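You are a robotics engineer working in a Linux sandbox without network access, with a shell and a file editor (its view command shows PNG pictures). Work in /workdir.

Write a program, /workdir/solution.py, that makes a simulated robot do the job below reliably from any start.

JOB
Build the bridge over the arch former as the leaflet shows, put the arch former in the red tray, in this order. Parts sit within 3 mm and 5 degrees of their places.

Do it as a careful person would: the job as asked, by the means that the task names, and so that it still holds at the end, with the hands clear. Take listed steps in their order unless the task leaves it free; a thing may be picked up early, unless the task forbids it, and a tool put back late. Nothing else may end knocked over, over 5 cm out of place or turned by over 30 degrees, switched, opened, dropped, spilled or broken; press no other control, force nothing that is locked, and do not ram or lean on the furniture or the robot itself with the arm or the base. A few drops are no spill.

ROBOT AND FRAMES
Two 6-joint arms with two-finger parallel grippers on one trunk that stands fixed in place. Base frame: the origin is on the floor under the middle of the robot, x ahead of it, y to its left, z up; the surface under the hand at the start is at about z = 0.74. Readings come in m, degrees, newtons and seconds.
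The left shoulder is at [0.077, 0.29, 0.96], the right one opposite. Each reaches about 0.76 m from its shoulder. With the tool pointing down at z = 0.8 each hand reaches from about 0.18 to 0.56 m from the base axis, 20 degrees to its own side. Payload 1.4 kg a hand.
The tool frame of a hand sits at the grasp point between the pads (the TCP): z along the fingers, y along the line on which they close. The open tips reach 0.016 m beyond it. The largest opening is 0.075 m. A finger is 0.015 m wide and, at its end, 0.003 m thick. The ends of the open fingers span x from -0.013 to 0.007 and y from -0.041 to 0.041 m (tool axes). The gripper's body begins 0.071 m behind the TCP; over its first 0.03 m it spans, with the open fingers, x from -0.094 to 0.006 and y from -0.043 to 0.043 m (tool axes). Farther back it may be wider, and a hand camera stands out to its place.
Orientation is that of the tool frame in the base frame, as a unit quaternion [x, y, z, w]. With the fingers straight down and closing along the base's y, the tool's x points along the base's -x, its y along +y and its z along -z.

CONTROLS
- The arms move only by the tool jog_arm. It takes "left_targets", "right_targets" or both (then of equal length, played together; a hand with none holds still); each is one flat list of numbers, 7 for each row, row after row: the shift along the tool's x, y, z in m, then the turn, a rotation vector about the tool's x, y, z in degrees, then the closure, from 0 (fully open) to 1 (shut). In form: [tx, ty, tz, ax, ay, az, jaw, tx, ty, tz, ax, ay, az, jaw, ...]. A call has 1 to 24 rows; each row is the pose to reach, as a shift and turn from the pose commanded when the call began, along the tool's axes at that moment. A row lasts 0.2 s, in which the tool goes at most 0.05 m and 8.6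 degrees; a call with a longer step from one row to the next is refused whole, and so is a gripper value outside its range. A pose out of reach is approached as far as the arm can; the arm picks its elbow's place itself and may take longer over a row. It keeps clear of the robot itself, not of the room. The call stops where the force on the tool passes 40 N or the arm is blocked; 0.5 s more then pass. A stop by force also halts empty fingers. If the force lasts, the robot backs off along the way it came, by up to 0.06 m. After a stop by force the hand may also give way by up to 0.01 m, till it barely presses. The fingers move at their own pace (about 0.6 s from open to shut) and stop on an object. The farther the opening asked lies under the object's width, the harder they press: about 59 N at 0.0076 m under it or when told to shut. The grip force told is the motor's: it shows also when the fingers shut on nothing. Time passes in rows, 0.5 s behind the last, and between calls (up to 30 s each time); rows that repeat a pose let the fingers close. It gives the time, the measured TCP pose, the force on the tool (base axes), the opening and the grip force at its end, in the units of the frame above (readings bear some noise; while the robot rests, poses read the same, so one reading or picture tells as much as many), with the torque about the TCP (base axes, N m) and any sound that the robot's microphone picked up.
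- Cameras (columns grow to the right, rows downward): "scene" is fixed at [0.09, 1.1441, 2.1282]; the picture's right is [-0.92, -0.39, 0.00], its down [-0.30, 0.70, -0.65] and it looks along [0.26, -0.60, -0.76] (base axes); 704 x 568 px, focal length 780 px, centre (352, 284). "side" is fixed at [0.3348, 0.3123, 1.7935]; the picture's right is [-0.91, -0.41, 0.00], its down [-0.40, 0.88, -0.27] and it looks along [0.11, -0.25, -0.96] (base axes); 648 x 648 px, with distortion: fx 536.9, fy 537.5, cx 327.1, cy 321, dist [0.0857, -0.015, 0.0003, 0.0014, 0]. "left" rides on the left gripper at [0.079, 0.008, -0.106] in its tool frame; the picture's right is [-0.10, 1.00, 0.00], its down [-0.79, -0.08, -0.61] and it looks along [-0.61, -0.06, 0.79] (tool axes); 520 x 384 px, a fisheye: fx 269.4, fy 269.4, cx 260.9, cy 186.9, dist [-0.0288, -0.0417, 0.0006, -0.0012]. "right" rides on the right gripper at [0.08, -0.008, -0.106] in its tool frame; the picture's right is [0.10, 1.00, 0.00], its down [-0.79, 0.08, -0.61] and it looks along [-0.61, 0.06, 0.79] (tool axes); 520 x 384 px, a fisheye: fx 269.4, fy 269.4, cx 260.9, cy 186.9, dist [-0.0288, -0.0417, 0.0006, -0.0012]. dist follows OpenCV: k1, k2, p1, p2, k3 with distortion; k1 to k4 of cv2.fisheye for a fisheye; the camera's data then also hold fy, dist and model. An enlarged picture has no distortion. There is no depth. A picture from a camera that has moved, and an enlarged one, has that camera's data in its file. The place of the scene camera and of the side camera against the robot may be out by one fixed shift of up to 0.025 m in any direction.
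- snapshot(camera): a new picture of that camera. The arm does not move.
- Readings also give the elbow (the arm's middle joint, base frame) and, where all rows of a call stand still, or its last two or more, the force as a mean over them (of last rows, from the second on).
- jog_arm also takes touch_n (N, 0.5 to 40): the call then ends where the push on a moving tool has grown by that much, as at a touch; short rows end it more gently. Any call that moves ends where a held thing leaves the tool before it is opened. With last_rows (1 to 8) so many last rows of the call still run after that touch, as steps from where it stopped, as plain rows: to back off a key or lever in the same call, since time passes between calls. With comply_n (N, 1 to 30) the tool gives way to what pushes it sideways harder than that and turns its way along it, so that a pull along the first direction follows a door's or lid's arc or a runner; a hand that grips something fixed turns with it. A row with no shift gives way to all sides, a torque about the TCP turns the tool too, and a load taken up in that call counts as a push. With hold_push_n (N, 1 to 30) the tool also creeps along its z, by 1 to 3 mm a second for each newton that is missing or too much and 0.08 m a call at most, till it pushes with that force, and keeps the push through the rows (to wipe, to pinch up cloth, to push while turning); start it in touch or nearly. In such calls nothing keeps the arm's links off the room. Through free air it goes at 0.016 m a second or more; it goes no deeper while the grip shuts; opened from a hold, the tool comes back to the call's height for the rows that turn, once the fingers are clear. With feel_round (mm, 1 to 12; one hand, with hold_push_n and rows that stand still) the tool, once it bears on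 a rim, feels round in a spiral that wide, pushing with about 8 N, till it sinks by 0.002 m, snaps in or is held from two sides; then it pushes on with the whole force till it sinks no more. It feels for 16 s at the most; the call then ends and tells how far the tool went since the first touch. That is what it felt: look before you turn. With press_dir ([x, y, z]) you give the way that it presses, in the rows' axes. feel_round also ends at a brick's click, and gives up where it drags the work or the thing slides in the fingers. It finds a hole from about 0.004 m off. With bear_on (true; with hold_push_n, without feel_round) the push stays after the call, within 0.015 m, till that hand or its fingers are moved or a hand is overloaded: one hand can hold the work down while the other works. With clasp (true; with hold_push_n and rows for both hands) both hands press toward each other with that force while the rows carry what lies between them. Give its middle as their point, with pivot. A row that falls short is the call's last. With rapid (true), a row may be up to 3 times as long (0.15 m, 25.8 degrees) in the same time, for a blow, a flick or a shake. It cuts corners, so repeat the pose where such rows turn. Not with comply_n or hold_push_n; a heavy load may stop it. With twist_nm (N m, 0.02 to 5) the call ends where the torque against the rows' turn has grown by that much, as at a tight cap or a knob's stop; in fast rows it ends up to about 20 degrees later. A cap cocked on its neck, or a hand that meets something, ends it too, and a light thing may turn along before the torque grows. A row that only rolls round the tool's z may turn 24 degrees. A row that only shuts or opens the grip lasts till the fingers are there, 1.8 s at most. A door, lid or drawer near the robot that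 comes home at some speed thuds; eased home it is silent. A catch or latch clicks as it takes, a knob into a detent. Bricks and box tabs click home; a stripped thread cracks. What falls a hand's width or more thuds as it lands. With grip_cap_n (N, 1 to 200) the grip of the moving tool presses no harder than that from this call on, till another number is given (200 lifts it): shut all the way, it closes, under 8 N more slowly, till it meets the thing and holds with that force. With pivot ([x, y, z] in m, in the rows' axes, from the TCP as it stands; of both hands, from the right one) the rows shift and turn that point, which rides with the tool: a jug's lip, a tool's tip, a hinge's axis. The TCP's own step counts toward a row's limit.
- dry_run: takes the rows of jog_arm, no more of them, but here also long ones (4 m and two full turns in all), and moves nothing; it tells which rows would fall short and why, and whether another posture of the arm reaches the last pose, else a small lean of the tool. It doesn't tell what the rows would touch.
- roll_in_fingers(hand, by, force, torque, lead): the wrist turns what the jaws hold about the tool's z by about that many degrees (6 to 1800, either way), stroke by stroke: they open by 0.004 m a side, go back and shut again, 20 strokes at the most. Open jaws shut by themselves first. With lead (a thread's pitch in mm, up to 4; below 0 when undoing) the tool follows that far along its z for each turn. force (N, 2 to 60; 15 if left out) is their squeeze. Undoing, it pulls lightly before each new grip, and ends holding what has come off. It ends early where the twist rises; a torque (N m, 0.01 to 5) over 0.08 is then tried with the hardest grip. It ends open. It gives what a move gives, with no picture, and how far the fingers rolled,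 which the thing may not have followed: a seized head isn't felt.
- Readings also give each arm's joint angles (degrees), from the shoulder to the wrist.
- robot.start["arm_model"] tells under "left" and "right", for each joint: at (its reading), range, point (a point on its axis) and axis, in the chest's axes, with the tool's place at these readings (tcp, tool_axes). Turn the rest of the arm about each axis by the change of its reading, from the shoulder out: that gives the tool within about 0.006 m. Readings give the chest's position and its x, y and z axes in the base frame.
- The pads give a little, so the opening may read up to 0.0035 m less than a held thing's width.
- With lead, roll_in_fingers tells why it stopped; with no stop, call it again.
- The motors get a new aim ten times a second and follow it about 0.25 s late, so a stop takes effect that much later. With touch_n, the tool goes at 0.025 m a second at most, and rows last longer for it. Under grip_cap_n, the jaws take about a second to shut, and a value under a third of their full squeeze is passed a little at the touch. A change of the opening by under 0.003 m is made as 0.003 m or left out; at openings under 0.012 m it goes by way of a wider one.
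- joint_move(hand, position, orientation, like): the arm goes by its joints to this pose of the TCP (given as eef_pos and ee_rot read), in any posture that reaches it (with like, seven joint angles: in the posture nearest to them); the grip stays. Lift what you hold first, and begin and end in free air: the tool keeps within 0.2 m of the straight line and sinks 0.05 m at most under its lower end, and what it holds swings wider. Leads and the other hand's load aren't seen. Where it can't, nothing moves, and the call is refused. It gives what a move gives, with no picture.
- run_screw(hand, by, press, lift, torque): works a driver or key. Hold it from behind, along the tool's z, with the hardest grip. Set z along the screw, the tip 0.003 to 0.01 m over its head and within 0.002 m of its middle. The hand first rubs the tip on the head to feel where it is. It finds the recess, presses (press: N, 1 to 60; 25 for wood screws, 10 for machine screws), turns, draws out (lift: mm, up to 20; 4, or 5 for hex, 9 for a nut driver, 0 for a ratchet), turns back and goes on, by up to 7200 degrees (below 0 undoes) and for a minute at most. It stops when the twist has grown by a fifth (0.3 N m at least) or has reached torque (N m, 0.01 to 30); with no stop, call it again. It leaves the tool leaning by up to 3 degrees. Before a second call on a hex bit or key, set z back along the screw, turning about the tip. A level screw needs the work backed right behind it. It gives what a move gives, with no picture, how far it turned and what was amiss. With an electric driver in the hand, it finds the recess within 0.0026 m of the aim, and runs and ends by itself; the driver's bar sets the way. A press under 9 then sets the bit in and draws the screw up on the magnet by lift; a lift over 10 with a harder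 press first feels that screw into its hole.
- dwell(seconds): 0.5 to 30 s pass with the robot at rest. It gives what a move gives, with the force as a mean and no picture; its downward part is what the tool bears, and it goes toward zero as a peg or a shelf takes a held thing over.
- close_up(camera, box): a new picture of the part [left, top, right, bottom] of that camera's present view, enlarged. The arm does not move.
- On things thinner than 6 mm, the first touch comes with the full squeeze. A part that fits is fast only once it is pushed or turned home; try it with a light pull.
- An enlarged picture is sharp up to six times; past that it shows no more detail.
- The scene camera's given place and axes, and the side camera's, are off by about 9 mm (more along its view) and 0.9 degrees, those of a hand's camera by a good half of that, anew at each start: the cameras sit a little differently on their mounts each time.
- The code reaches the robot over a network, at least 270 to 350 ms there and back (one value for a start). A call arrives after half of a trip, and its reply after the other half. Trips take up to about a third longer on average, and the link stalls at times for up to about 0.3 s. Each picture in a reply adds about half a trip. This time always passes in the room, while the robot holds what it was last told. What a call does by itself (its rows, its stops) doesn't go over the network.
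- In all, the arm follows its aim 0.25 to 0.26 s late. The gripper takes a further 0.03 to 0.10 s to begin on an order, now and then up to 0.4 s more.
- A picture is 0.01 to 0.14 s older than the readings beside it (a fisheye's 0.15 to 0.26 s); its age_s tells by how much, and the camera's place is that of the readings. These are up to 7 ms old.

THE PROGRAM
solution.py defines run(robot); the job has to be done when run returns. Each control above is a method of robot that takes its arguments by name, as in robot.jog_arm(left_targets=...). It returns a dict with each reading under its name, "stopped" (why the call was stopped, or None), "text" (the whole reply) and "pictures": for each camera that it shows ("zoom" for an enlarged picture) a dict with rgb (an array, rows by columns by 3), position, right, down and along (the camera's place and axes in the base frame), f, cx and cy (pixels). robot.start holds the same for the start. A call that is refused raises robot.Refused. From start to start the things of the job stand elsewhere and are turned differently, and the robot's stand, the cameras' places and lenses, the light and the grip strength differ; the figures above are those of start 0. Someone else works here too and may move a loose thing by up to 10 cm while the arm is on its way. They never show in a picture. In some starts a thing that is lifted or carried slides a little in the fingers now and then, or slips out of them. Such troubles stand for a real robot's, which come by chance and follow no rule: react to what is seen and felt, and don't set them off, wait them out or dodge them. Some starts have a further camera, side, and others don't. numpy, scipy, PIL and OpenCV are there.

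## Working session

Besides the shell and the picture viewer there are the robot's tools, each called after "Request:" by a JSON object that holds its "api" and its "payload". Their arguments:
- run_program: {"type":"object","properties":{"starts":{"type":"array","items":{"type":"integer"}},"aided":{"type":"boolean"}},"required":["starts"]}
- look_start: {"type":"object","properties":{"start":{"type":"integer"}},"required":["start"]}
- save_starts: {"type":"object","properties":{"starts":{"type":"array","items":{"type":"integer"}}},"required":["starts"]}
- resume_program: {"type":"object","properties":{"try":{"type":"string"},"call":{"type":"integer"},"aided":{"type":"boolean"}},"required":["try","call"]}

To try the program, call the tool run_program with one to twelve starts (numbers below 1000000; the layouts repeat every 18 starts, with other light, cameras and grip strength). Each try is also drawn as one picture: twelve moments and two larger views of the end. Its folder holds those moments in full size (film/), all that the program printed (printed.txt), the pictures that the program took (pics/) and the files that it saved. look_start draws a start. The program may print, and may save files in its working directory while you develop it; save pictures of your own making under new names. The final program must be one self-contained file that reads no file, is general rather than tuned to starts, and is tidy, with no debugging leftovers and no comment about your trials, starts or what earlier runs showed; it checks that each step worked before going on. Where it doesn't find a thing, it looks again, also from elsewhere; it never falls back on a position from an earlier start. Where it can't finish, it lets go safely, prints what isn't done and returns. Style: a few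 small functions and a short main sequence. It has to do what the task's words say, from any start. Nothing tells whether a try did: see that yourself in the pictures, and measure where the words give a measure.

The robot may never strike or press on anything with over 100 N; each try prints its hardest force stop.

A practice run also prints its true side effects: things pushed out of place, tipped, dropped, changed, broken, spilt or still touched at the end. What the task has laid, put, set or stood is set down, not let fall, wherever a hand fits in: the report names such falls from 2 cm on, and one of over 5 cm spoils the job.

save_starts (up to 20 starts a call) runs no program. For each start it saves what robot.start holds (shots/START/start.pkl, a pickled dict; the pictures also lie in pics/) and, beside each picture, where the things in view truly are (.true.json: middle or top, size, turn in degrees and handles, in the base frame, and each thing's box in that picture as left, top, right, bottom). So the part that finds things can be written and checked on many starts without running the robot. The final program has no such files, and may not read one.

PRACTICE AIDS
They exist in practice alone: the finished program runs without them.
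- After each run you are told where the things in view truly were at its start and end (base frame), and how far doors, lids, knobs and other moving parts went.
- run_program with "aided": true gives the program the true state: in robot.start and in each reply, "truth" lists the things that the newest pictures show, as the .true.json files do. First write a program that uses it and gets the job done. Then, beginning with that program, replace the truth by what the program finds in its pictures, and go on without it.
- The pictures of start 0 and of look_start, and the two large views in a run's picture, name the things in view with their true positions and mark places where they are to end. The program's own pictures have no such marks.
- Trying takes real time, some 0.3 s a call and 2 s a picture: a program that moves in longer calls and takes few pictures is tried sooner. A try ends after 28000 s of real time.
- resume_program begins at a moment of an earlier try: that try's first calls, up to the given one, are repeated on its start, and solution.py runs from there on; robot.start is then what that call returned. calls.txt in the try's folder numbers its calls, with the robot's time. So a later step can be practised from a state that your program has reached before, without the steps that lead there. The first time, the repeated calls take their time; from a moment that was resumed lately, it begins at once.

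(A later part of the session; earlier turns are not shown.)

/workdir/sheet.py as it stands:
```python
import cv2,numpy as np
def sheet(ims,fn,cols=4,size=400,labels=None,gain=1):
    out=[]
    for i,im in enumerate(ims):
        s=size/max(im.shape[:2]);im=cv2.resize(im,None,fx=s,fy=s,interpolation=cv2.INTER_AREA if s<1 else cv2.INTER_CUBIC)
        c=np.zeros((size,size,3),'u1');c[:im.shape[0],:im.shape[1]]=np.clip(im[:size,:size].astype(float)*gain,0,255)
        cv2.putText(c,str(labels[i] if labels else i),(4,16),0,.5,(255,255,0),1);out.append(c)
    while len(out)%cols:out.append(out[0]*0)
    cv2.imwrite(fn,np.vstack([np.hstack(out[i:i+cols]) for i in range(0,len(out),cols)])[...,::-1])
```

Request:
{"api": "run_program", "payload": {"starts": [252,253,254,255,256,257,258,259,260,261], "aided": false}}

```text
start 252: the program ran to its end; ended at 1661 s after 741 calls; force stops 0; side effects: none; picture: runs/039_start252/film.png
truly, at the start (base frame, m): abutment block middle [0.388, -0.18, 0.764], turned 25.0 degrees; abutment block middle [0.43, -0.383, 0.764], turned -35.0 degrees; arch stone middle [0.386, 0.244, 0.753], turned -57.0 degrees; arch stone middle [0.429, 0.312, 0.753], turned -131.0 degrees; arch stone middle [0.332, 0.369, 0.753], turned -120.0 degrees; arch stone middle [0.371, 0.506, 0.753], turned -178.0 degrees; arch stone middle [0.618, 0.242, 0.753], turned 16.0 degrees; arch stone middle [0.525, 0.444, 0.753], turned 131.0 degrees; keystone middle [0.531, 0.32, 0.753], turned -64.0 degrees; bridge pier middle [0.597, -0.127, 0.772], turned 142.0 degrees; bridge pier middle [0.437, -0.256, 0.772], turned -99.0 degrees; road deck middle [0.377, 0.026, 0.749], turned 96.0 degrees; model lamp post middle [0.518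, -0.144, 0.77], turned -129.0 degrees; arch former middle [0.525, 0.012, 0.786], turned 170.0 degrees; red tray top [0.59, -0.285, 0.744], turned -90.0 degrees; red tray middle [0.59, -0.285, 0.752], turned -90.0 degrees
truly, at the end (base frame, m): abutment block middle [0.58, 0.15, 0.774], turned 90.0 degrees; abutment block middle [0.58, -0.05, 0.774], turned -90.0 degrees; arch stone middle [0.58, -0.02, 0.795], turned 90.0 degrees; arch stone middle [0.58, 0.122, 0.795], turned -90.0 degrees; arch stone middle [0.58, 0.024, 0.825], turned -90.0 degrees; arch stone middle [0.581, 0.102, 0.814], turned -90.0 degrees; arch stone middle [0.58, 0.077, 0.825], turned -90.0 degrees; arch stone middle [0.581, 0.0, 0.813], turned 90.0 degrees; keystone middle [0.581, 0.051, 0.829], turned -90.0 degrees; bridge pier middle [0.58, -0.067, 0.822], turned 90.0 degrees; bridge pier middle [0.58, 0.168, 0.822], turned 90.0 degrees; road deck middle [0.581, 0.051, 0.854], turned 90.0 degrees; model lamp post middle [0.58, 0.05, 0.884], turned -151.0 degrees; arch former middle [0.574, -0.281, 0.774], turned -120.0 degrees; red tray top [0.59, -0.285, 0.744], turned -90.0 degrees
The bridge stands and the former lies in the tray.

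start 253: the program ran to its end; ended at 2149 s after 900 calls; force stops 0; side effects: none; picture: runs/039_start253/film.png
truly, at the start (base frame, m): abutment block middle [0.347, -0.221, 0.764], turned -14.0 degrees; abutment block middle [0.307, -0.306, 0.764], turned 24.0 degrees; arch stone middle [0.387, -0.024, 0.753], turned -62.0 degrees; arch stone middle [0.388, 0.077, 0.753], turned 10.0 degrees; arch stone middle [0.334, 0.392, 0.753], turned -173.0 degrees; arch stone middle [0.379, 0.325, 0.753], turned 21.0 degrees; arch stone middle [0.608, 0.218, 0.753], turned 175.0 degrees; arch stone middle [0.341, 0.238, 0.753], turned -147.0 degrees; keystone middle [0.536, 0.415, 0.753], turned 86.0 degrees; bridge pier middle [0.396, -0.142, 0.772], turned 23.0 degrees; bridge pier middle [0.46, -0.125, 0.772], turned 9.0 degrees; road deck middle [0.316, 0.033, 0.749], turned -91.0 degrees; model lamp post middle [0.417, -0.263, 0.77], turned 70.0 degrees; arch former middle [0.533, 0.114, 0.786], turned -10.0 degrees; red tray top [0.54, -0.285, 0.744], turned -90.0 degrees; red tray middle [0.54, -0.285, 0.752], turned -90.0 degrees
truly, at the end (base frame, m): abutment block middle [0.53, 0.15, 0.774], turned 90.0 degrees; abutment block middle [0.53, -0.05, 0.774], turned -90.0 degrees; arch stone middle [0.529, -0.022, 0.795], turned 89.0 degrees; arch stone middle [0.529, -0.001, 0.813], turned 89.0 degrees; arch stone middle [0.529, 0.122, 0.796], turned -90.0 degrees; arch stone middle [0.528, 0.102, 0.813], turned -90.0 degrees; arch stone middle [0.53, 0.077, 0.824], turned -90.0 degrees; arch stone middle [0.528, 0.023, 0.825], turned -91.0 degrees; keystone middle [0.532, 0.05, 0.828], turned -91.0 degrees; bridge pier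 middle [0.53, 0.167, 0.822], turned 90.0 degrees; bridge pier middle [0.53, -0.067, 0.822], turned -90.0 degrees; road deck middle [0.53, 0.05, 0.854], turned 90.0 degrees; model lamp post middle [0.53, 0.05, 0.884], turned -82.0 degrees; arch former middle [0.545, -0.301, 0.774], turned 1.0 degrees; red tray top [0.54, -0.285, 0.744], turned -90.0 degrees; red tray middle [0.54, -0.285, 0.752], turned -90.0 degrees
The bridge stands and the former lies in the tray.

start 254: the program ran to its end; ended at 1236 s after 534 calls; force stops 0; side effects: none; picture: runs/039_start254/film.png
truly, at the start (base frame, m): abutment block middle [0.3, -0.305, 0.764], turned 152.0 degrees; abutment block middle [0.355, -0.404, 0.764], turned 169.0 degrees; arch stone middle [0.279, 0.135, 0.753], turned 176.0 degrees; arch stone middle [0.629, -0.141, 0.753], turned 4.0 degrees; arch stone middle [0.319, 0.048, 0.753], turned -82.0 degrees; arch stone middle [0.329, 0.216, 0.753], turned 72.0 degrees; arch stone middle [0.608, 0.065, 0.753], turned 80.0 degrees; arch stone middle [0.41, 0.072, 0.753], turned 2.0 degrees; keystone middle [0.485, 0.08, 0.753], turned 4.0 degrees; bridge pier middle [0.276, -0.523, 0.772], turned 144.0 degrees; bridge pier middle [0.373, -0.556, 0.772], turned 94.0 degrees; road deck middle [0.376, -0.218, 0.749], turned -76.0 degrees; model lamp post middle [0.302, -0.637, 0.77], turned -170.0 degrees; arch former middle [0.428, -0.116, 0.786], turned -113.0 degrees; red tray top [0.54, -0.535, 0.744], turned -90.0 degrees; red tray middle [0.54, -0.535, 0.752], turned -90.0 degrees
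truly, at the end (base frame, m): abutment block middle [0.53, -0.3, 0.774], turned -90.0 degrees; abutment block middle [0.53, -0.1, 0.774], turned 90.0 degrees; arch stone middle [0.529, -0.226, 0.825], turned -90.0 degrees; arch stone middle [0.531, -0.129, 0.795], turned 90.0 degrees; arch stone middle [0.53, -0.25, 0.813], turned 90.0 degrees; arch stone middle [0.53, -0.149, 0.814], turned 90.0 degrees; arch stone middle [0.529, -0.173, 0.826], turned -90.0 degrees; arch stone middle [0.529, -0.27, 0.794], turned -90.0 degrees; keystone middle [0.53, -0.199, 0.831], turned 90.0 degrees; bridge pier middle [0.53, -0.082, 0.822], turned 90.0 degrees; bridge pier middle [0.529, -0.317, 0.822], turned 90.0 degrees; road deck middle [0.529, -0.199, 0.854], turned -90.0 degrees; model lamp post middle [0.528, -0.199, 0.884], turned -94.0 degrees; arch former middle [0.527, -0.545, 0.774], turned -60.0 degrees; red tray top [0.54, -0.535, 0.744], turned -90.0 degrees; red tray middle [0.54, -0.535, 0.752], turned -90.0 degrees
The bridge stands and the former lies in the tray.

start 255: the program ran to its end; ended at 1269 s after 544 calls; force stops 0; side effects: none; picture: runs/039_start255/film.png
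truly, at the start (base frame, m): abutment block middle [0.355, -0.222, 0.764], turned -150.0 degrees; abutment block middle [0.326, -0.321, 0.764], turned 137.0 degrees; arch stone middle [0.319, 0.341, 0.753], turned 178.0 degrees; arch stone middle [0.395, 0.394, 0.753], turned -20.0 degrees; arch stone middle [0.327, 0.41, 0.753], turned -176.0 degrees; arch stone middle [0.414, 0.47, 0.753], turned -153.0 degrees; arch stone middle [0.35, 0.226, 0.753], turned -120.0 degrees; arch stone middle [0.449, 0.331, 0.753], turned 1.0 degrees; keystone middle [0.581, 0.351, 0.753], turned -142.0 degrees; bridge pier middle [0.435, -0.426, 0.772], turned -141.0 degrees; bridge pier middle [0.604, -0.038, 0.772], turned 50.0 degrees; road deck middle [0.367, 0.024, 0.749], turned 101.0 degrees; model lamp post middle [0.48, -0.111, 0.77], turned 53.0 degrees; arch former middle [0.579, 0.176, 0.786], turned -163.0 degrees; red tray top [0.54, -0.285, 0.744], turned -90.0 degrees; red tray middle [0.54, -0.285, 0.752], turned -90.0 degrees
truly, at the end (base frame, m): abutment block middle [0.53, 0.15, 0.774], turned 90.0 degrees; abutment block middle [0.53, -0.05, 0.774], turned -90.0 degrees; arch stone middle [0.53, -0.02, 0.795], turned -90.0 degrees; arch stone middle [0.53, -0.001, 0.813], turned -90.0 degrees; arch stone middle [0.53, 0.121, 0.795], turned -90.0 degrees; arch stone middle [0.529, 0.024, 0.825], turned 90.0 degrees; arch stone middle [0.53, 0.101, 0.814], turned -90.0 degrees; arch stone middle [0.529, 0.077, 0.825], turned -90.0 degrees; keystone middle [0.529, 0.05, 0.829], turned 90.0 degrees; bridge pier middle [0.53, 0.167, 0.822], turned -90.0 degrees; bridge pier middle [0.53, -0.068, 0.822], turned 90.0 degrees; road deck middle [0.531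, 0.05, 0.854], turned -90.0 degrees; model lamp post middle [0.531, 0.05, 0.884], turned -56.0 degrees; arch former middle [0.527, -0.277, 0.774], turned -120.0 degrees; red tray top [0.54, -0.285, 0.744], turned -90.0 degrees; red tray middle [0.54, -0.285, 0.752], turned -90.0 degrees
The bridge stands and the former lies in the tray.

start 256: the program ran to its end; ended at 1482 s after 683 calls; force stops 0; side effects: none; picture: runs/039_start256/film.png
truly, at the start (base frame, m): abutment block middle [0.363, -0.128, 0.764], turned -114.0 degrees; abutment block middle [0.309, -0.369, 0.764], turned 76.0 degrees; arch stone middle [0.329, 0.342, 0.753], turned -24.0 degrees; arch stone middle [0.452, 0.279, 0.753], turned -67.0 degrees; arch stone middle [0.285, 0.516, 0.753], turned -150.0 degrees; arch stone middle [0.263, 0.302, 0.753], turned -28.0 degrees; arch stone middle [0.479, 0.404, 0.753], turned -36.0 degrees; arch stone middle [0.401, 0.413, 0.753], turned 125.0 degrees; keystone middle [0.387, 0.325, 0.753], turned 7.0 degrees; bridge pier middle [0.396, -0.24, 0.772], turned 46.0 degrees; bridge pier middle [0.468, -0.132, 0.772], turned -5.0 degrees; road deck middle [0.343, 0.089, 0.749], turned -94.0 degrees; model lamp post middle [0.339, -0.271, 0.77], turned 105.0 degrees; arch former middle [0.56, -0.086, 0.786], turned 89.0 degrees; red tray top [0.54, -0.285, 0.744], turned -90.0 degrees; red tray middle [0.54, -0.285, 0.752], turned -90.0 degrees
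truly, at the end (base frame, m): abutment block middle [0.53, -0.05, 0.774], turned -90.0 degrees; abutment block middle [0.53, 0.15, 0.774], turned 90.0 degrees; arch stone middle [0.531, 0.101, 0.814], turned 90.0 degrees; arch stone middle [0.531, -0.02, 0.795], turned 90.0 degrees; arch stone middle [0.53, 0.121, 0.795], turned -90.0 degrees; arch stone middle [0.53, 0.077, 0.825], turned 90.0 degrees; arch stone middle [0.529, 0.024, 0.825], turned -90.0 degrees; arch stone middle [0.531, -0.001, 0.813], turned 90.0 degrees; keystone middle [0.53, 0.05, 0.83], turned -90.0 degrees; bridge pier middle [0.53, -0.068, 0.822], turned 90.0 degrees; bridge pier middle [0.53, 0.167, 0.822], turned -90.0 degrees; road deck middle [0.529, 0.049, 0.854], turned -90.0 degrees; model lamp post middle [0.53, 0.049, 0.884], turned -49.0 degrees; arch former middle [0.526, -0.278, 0.774], turned -120.0 degrees; red tray top [0.54, -0.285, 0.744], turned -90.0 degrees; red tray middle [0.54, -0.285, 0.752], turned -90.0 degrees
The bridge stands and the former lies in the tray.

start 257: the program ran to its end; ended at 1411 s after 631 calls; force stops 0; side effects: none; picture: runs/039_start257/film.png
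truly, at the start (base frame, m): abutment block middle [0.422, -0.468, 0.764], turned 63.0 degrees; abutment block middle [0.471, -0.243, 0.764], turned 75.0 degrees; arch stone middle [0.533, 0.367, 0.753], turned -164.0 degrees; arch stone middle [0.4, 0.419, 0.753], turned -8.0 degrees; arch stone middle [0.616, 0.326, 0.753], turned 81.0 degrees; arch stone middle [0.472, 0.179, 0.753], turned 16.0 degrees; arch stone middle [0.462, 0.016, 0.753], turned -3.0 degrees; arch stone middle [0.492, 0.253, 0.753], turned -128.0 degrees; keystone middle [0.632, 0.261, 0.753], turned 64.0 degrees; bridge pier middle [0.494, -0.165, 0.772], turned -155.0 degrees; bridge pier middle [0.452, -0.382, 0.772], turned -173.0 degrees; road deck middle [0.394, -0.009, 0.749], turned -86.0 degrees; model lamp post middle [0.456, -0.089, 0.77], turned 35.0 degrees; arch former middle [0.675, -0.164, 0.784], turned -168.0 degrees; red tray top [0.64, -0.335, 0.744], turned -90.0 degrees; red tray middle [0.64, -0.335, 0.752], turned -90.0 degrees
truly, at the end (base frame, m): abutment block middle [0.63, -0.1, 0.774], turned -90.0 degrees; abutment block middle [0.63, 0.1, 0.774], turned 90.0 degrees; arch stone middle [0.63, -0.027, 0.825], turned 90.0 degrees; arch stone middle [0.629, -0.051, 0.813], turned 90.0 degrees; arch stone middle [0.63, 0.027, 0.825], turned 90.0 degrees; arch stone middle [0.63, 0.071, 0.795], turned 90.0 degrees; arch stone middle [0.63, -0.071, 0.795], turned -90.0 degrees; arch stone middle [0.631, 0.051, 0.814], turned 90.0 degrees; keystone middle [0.63, 0.0, 0.83], turned 90.0 degrees; bridge pier middle [0.629, 0.117, 0.822], turned -90.0 degrees; bridge pier middle [0.63, -0.117, 0.822], turned -89.0 degrees; road deck middle [0.63, -0.001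, 0.854], turned -90.0 degrees; model lamp post middle [0.631, -0.001, 0.884], turned 15.0 degrees; arch former middle [0.628, -0.327, 0.774], turned -120.0 degrees; red tray top [0.64, -0.335, 0.744], turned -90.0 degrees
The bridge stands and the former lies in the tray.

start 258: the program ran to its end; ended at 1504 s after 669 calls; force stops 0; side effects: none; picture: runs/039_start258/film.png
truly, at the start (base frame, m): abutment block middle [0.37, -0.19, 0.764], turned 85.0 degrees; abutment block middle [0.471, -0.2, 0.764], turned 140.0 degrees; arch stone middle [0.421, 0.291, 0.753], turned 106.0 degrees; arch stone middle [0.521, 0.45, 0.753], turned 93.0 degrees; arch stone middle [0.39, 0.219, 0.753], turned -32.0 degrees; arch stone middle [0.445, 0.526, 0.753], turned 87.0 degrees; arch stone middle [0.446, 0.382, 0.753], turned 6.0 degrees; arch stone middle [0.641, 0.311, 0.753], turned -11.0 degrees; keystone middle [0.572, 0.279, 0.753], turned -105.0 degrees; bridge pier middle [0.485, -0.097, 0.772], turned 22.0 degrees; bridge pier middle [0.699, -0.036, 0.772], turned 95.0 degrees; road deck middle [0.472, 0.09, 0.749], turned -85.0 degrees; model lamp post middle [0.43, -0.345, 0.77], turned 14.0 degrees; arch former middle [0.616, 0.145, 0.786], turned -13.0 degrees; red tray top [0.64, -0.285, 0.744], turned -90.0 degrees; red tray middle [0.64, -0.285, 0.752], turned -90.0 degrees
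truly, at the end (base frame, m): abutment block middle [0.63, 0.15, 0.774], turned 90.0 degrees; abutment block middle [0.63, -0.05, 0.774], turned -90.0 degrees; arch stone middle [0.631, 0.121, 0.795], turned -90.0 degrees; arch stone middle [0.63, -0.02, 0.795], turned -90.0 degrees; arch stone middle [0.629, 0.0, 0.813], turned -90.0 degrees; arch stone middle [0.63, 0.024, 0.825], turned -90.0 degrees; arch stone middle [0.63, 0.101, 0.814], turned 90.0 degrees; arch stone middle [0.63, 0.077, 0.825], turned -90.0 degrees; keystone middle [0.63, 0.05, 0.83], turned -90.0 degrees; bridge pier middle [0.63, 0.167, 0.822], turned 90.0 degrees; bridge pier middle [0.629, -0.068, 0.822], turned 90.0 degrees; road deck middle [0.631, 0.05, 0.854], turned -90.0 degrees; model lamp post middle [0.631, 0.05, 0.884], turned 100.0 degrees; arch former middle [0.628, -0.279, 0.774], turned -120.0 degrees; red tray top [0.64, -0.285, 0.744], turned -90.0 degrees
The bridge stands and the former lies in the tray.

start 259: the program ran to its end; ended at 1554 s after 725 calls; force stops 0; side effects: none; picture: runs/039_start259/film.png
truly, at the start (base frame, m): abutment block middle [0.419, -0.24, 0.764], turned -28.0 degrees; abutment block middle [0.442, -0.428, 0.764], turned -101.0 degrees; arch stone middle [0.472, 0.078, 0.753], turned -134.0 degrees; arch stone middle [0.56, 0.332, 0.753], turned 8.0 degrees; arch stone middle [0.476, 0.281, 0.753], turned -178.0 degrees; arch stone middle [0.398, 0.254, 0.753], turned -20.0 degrees; arch stone middle [0.395, 0.506, 0.753], turned 45.0 degrees; arch stone middle [0.501, 0.5, 0.753], turned -61.0 degrees; keystone middle [0.486, 0.354, 0.753], turned 121.0 degrees; bridge pier middle [0.476,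 -0.057, 0.772], turned 58.0 degrees; bridge pier middle [0.366, -0.32, 0.772], turned -164.0 degrees; road deck middle [0.396, 0.059, 0.749], turned -88.0 degrees; model lamp post middle [0.357, -0.132, 0.77], turned 30.0 degrees; arch former middle [0.689, -0.116, 0.784], turned 88.0 degrees; red tray top [0.599, -0.341, 0.744], turned 10.0 degrees; red tray middle [0.599, -0.341, 0.752], turned 10.0 degrees
truly, at the end (base frame, m): abutment block middle [0.63, -0.05, 0.774], turned -90.0 degrees; abutment block middle [0.63, 0.15, 0.774], turned 90.0 degrees; arch stone middle [0.629, -0.02, 0.795], turned 90.0 degrees; arch stone middle [0.631, 0.121, 0.795], turned 90.0 degrees; arch stone middle [0.63, 0.077, 0.825], turned 90.0 degrees; arch stone middle [0.629, -0.001, 0.813], turned 90.0 degrees; arch stone middle [0.63, 0.101, 0.813], turned 90.0 degrees; arch stone middle [0.631, 0.023, 0.825], turned -90.0 degrees; keystone middle [0.63, 0.05, 0.83], turned 90.0 degrees; bridge pier middle [0.63, 0.168, 0.822], turned 90.0 degrees; bridge pier middle [0.629, -0.067, 0.822], turned -89.0 degrees; road deck middle [0.63, 0.05, 0.854], turned -90.0 degrees; model lamp post middle [0.63, 0.05, 0.884], turned 96.0 degrees; arch former middle [0.586, -0.344, 0.774], turned -80.0 degrees; red tray top [0.599, -0.341, 0.744], turned 10.0 degrees; red tray middle [0.599, -0.341, 0.752], turned 10.0 degrees
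The bridge stands and the former lies in the tray.

start 260: the program ran to its end; ended at 1670 s after 716 calls; force stops 0; side effects: none; picture: runs/039_start260/film.png
truly, at the start (base frame, m): abutment block middle [0.444, -0.207, 0.764], turned 97.0 degrees; abutment block middle [0.366, -0.333, 0.764], turned 21.0 degrees; arch stone middle [0.478, 0.22, 0.753], turned -176.0 degrees; arch stone middle [0.419, 0.465, 0.753], turned 176.0 degrees; arch stone middle [0.366, 0.269, 0.753], turned -92.0 degrees; arch stone middle [0.543, 0.372, 0.753], turned -40.0 degrees; arch stone middle [0.364, 0.195, 0.753], turned 178.0 degrees; arch stone middle [0.578, 0.18, 0.753], turned 129.0 degrees; keystone middle [0.675, 0.043, 0.753], turned 36.0 degrees; bridge pier middle [0.45, -0.389, 0.772], turned -79.0 degrees; bridge pier middle [0.364, -0.466, 0.772], turned -116.0 degrees; road deck middle [0.375, -0.059, 0.749], turned -89.0 degrees; model lamp post middle [0.364, -0.231, 0.77], turned -93.0 degrees; arch former middle [0.564, -0.153, 0.786], turned -152.0 degrees; red tray top [0.59, -0.385, 0.744], turned -90.0 degrees; red tray middle [0.59, -0.385, 0.752], turned -90.0 degrees
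truly, at the end (base frame, m): abutment block middle [0.58, -0.15, 0.774], turned -90.0 degrees; abutment block middle [0.58, 0.05, 0.774], turned 90.0 degrees; arch stone middle [0.58, 0.021, 0.795], turned -90.0 degrees; arch stone middle [0.581, -0.101, 0.814], turned 90.0 degrees; arch stone middle [0.579, -0.121, 0.795], turned 90.0 degrees; arch stone middle [0.58, -0.077, 0.825], turned -90.0 degrees; arch stone middle [0.581, 0.001, 0.814], turned 90.0 degrees; arch stone middle [0.58, -0.023, 0.825], turned 90.0 degrees; keystone middle [0.58, -0.05, 0.83], turned 90.0 degrees; bridge pier middle [0.58, 0.067, 0.822], turned -90.0 degrees; bridge pier middle [0.58, -0.168, 0.822], turned 90.0 degrees; road deck middle [0.579, -0.05, 0.854], turned -90.0 degrees; model lamp post middle [0.579, -0.05, 0.884], turned 42.0 degrees; arch former middle [0.579, -0.377, 0.774], turned -120.0 degrees; red tray top [0.59, -0.386, 0.744], turned -90.0 degrees; red tray middle [0.59, -0.386, 0.752], turned -90.0 degrees
The bridge stands and the former lies in the tray.

start 261: the program ran to its end; ended at 1320 s after 582 calls; force stops 0; side effects: none; picture: runs/039_start261/film.png
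truly, at the start (base frame, m): abutment block middle [0.303, -0.242, 0.764], turned -97.0 degrees; abutment block middle [0.233, -0.34, 0.764], turned 91.0 degrees; arch stone middle [0.336, 0.262, 0.753], turned 43.0 degrees; arch stone middle [0.242, 0.194, 0.753], turned 124.0 degrees; arch stone middle [0.367, 0.349, 0.753], turned -161.0 degrees; arch stone middle [0.309, 0.143, 0.753], turned -103.0 degrees; arch stone middle [0.533, 0.435, 0.753], turned -112.0 degrees; arch stone middle [0.434, 0.467, 0.753], turned 76.0 degrees; keystone middle [0.525, 0.272, 0.753], turned 0.0 degrees; bridge pier middle [0.32, -0.446, 0.772], turned 53.0 degrees; bridge pier middle [0.364, -0.321, 0.772], turned -45.0 degrees; road deck middle [0.291, -0.043, 0.749], turned -66.0 degrees; model lamp post middle [0.331, -0.375, 0.77], turned -164.0 degrees; arch former middle [0.53, 0.099, 0.786], turned 41.0 degrees; red tray top [0.49, -0.335, 0.744], turned -90.0 degrees; red tray middle [0.49, -0.335, 0.752], turned -90.0 degrees
truly, at the end (base frame, m): abutment block middle [0.48, -0.1, 0.774], turned -90.0 degrees; abutment block middle [0.48, 0.1, 0.774], turned 90.0 degrees; arch stone middle [0.479, -0.027, 0.825], turned -90.0 degrees; arch stone middle [0.48, 0.026, 0.825], turned 90.0 degrees; arch stone middle [0.479, 0.051, 0.813], turned 90.0 degrees; arch stone middle [0.48, -0.071, 0.795], turned 90.0 degrees; arch stone middle [0.481, -0.051, 0.813], turned 90.0 degrees; arch stone middle [0.479, 0.07, 0.795], turned 90.0 degrees; keystone middle [0.48, 0.0, 0.83], turned -90.0 degrees; bridge pier middle [0.479, -0.117, 0.822], turned 90.0 degrees; bridge pier middle [0.48, 0.117, 0.822], turned -91.0 degrees; road deck middle [0.48, -0.001,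 0.854], turned -90.0 degrees; model lamp post middle [0.48, 0.0, 0.884], turned -136.0 degrees; arch former middle [0.477, -0.329, 0.774], turned -120.0 degrees; red tray top [0.49, -0.335, 0.744], turned -90.0 degrees; red tray middle [0.49, -0.335, 0.752], turned -90.0 degrees
The bridge stands and the former lies in the tray.
```

View /workdir/runs/039_start253/film.png

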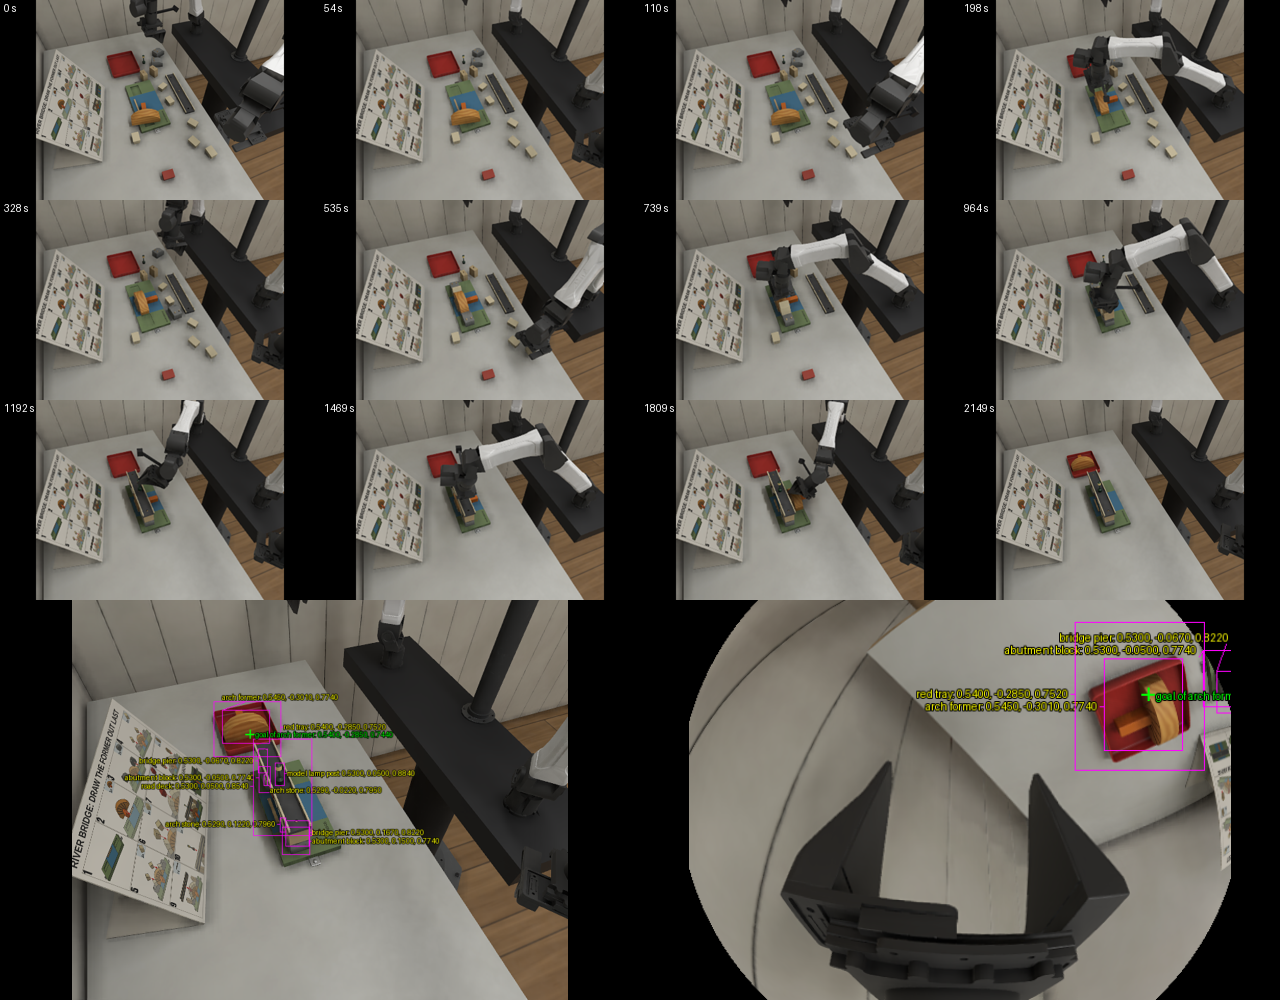

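```bash
cd /workdir; ls runs/039_start253 runs/039_start253/film; ls runs/039_start253/pics | wc -l; head -c 600 runs/039_start253/calls.txt; cat pics.py
```

```text
runs/039_start253:
calls.txt
film
film.png
pics
printed.txt
solution.py

runs/039_start253/film:
00_0s.png
01_54s.png
02_110s.png
03_198s.png
04_328s.png
05_535s.png
06_739s.png
07_964s.png
08_1192s.png
09_1469s.png
10_1809s.png
11_2149s.png
746
1 1.2 s dwell
2 1.6 s snapshot
3 3.2 s dwell
4 3.6 s snapshot
5 5.1 s jog_arm
6 5.6 s close_up
7 7.2 s jog_arm
8 7.6 s close_up
9 11.8 s jog_arm
10 16.6 s jog_arm
11 17.0 s close_up
12 20.6 s jog_arm
13 21.0 s close_up
14 24.9 s jog_arm
15 25.3 s close_up
16 29.0 s jog_arm
17 29.4 s close_up
18 33.7 s jog_arm
19 34.2 s close_up
20 39.8 s jog_arm
21 40.2 s close_up
22 44.3 s jog_arm
23 44.7 s close_up
24 46.3 s jog_arm
25 46.8 s close_up
26 48.2 s jog_arm
27 48.6 s close_up
28 54.3 s jog_arm
29 59.1 s jog_arm
30 59.6 s close_up
31 63.1 s jog_arm
32 63.5 s close_up
33 67.3 s jog_arm
34 67.8 s cl# python3 pics.py RUN_startK a b [cols size]: zoom pictures of calls a..b of a clean run
import sys,glob,os,cv2
from sheet import sheet
d=glob.glob(f'/workdir/runs/{sys.argv[1]}*')[0];a,b=int(sys.argv[2]),int(sys.argv[3])
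calls=[int(l.split()[0]) for l in open(d+'/calls.txt') if 'close_up' in l]
Z=sorted(glob.glob(d+'/pics/*zoom.png'),key=lambda f:int(os.path.basename(f).split('_')[0]))
print(len(calls),len(Z))
sel=[(c,f) for c,f in zip(calls,Z) if a<=c<=b]
sheet([cv2.imread(f)[...,::-1] for c,f in sel],'/tmp/s.png',cols=int(sys.argv[4]) if len(sys.argv)>4 else 6,size=int(sys.argv[5]) if len(sys.argv)>5 else 260,labels=[c for c,f in sel])
```

```bash
cd /workdir && awk '$2>1100' runs/039_start253/calls.txt | awk 'NR%25==1' | tr '\n' ';'; python3 pics.py 039_start253 500 640 10 170
```

```text
431 1101.9 s jog_arm;456 1157.6 s close_up;481 1210.3 s close_up;506 1261.2 s jog_arm;531 1319.4 s close_up;556 1375.4 s jog_arm;581 1435.0 s jog_arm;606 1491.9 s close_up;631 1542.6 s close_up;656 1608.7 s jog_arm;681 1651.7 s close_up;706 1694.1 s jog_arm;731 1748.7 s close_up;756 1808.8 s jog_arm;781 1872.4 s jog_arm;806 1936.8 s jog_arm;831 1982.2 s close_up;856 2047.6 s close_up;881 2100.8 s jog_arm;367 367
```

View /tmp/s.png

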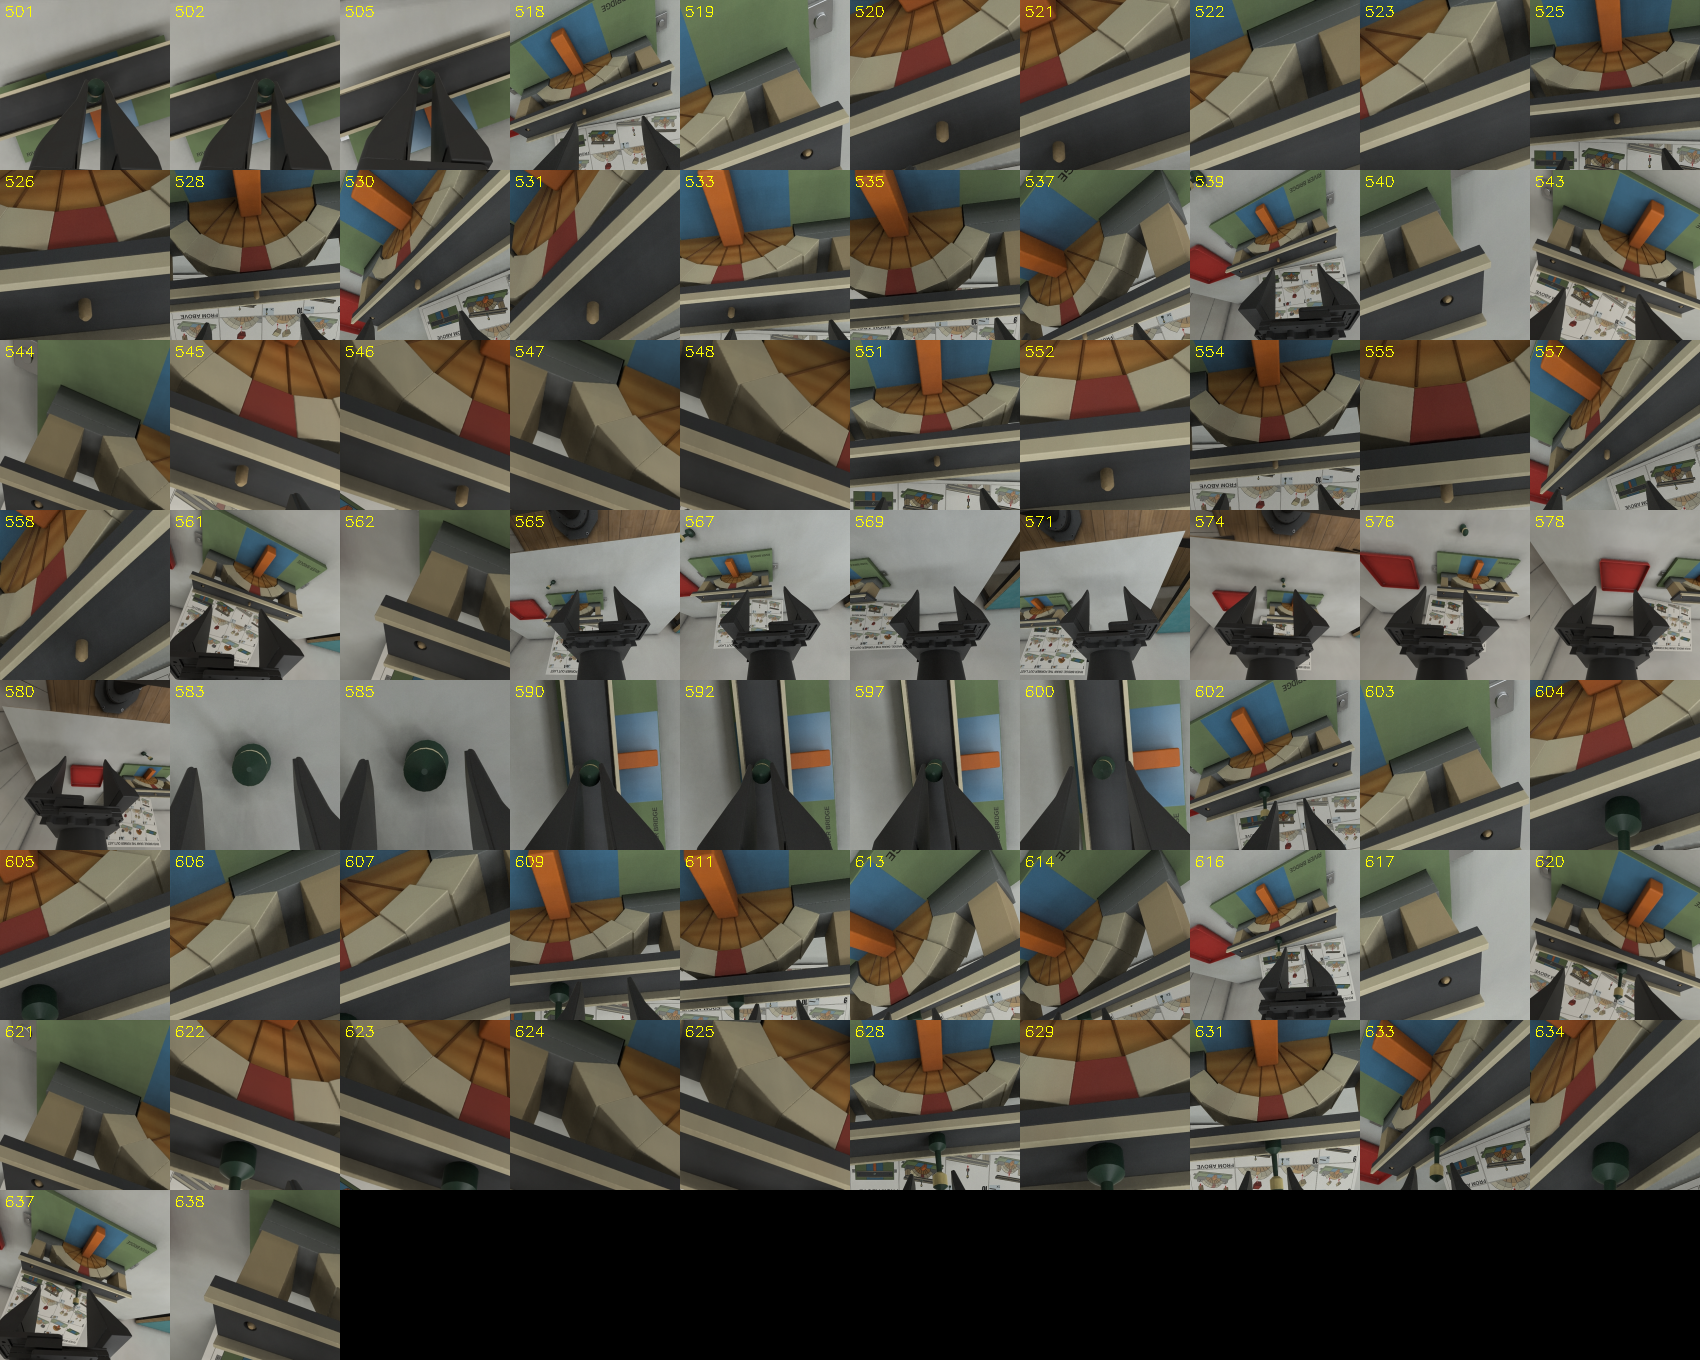

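```bash
cd /workdir && python3 pics.py 039_start253 640 900 12 150
```

```text
367 367
```

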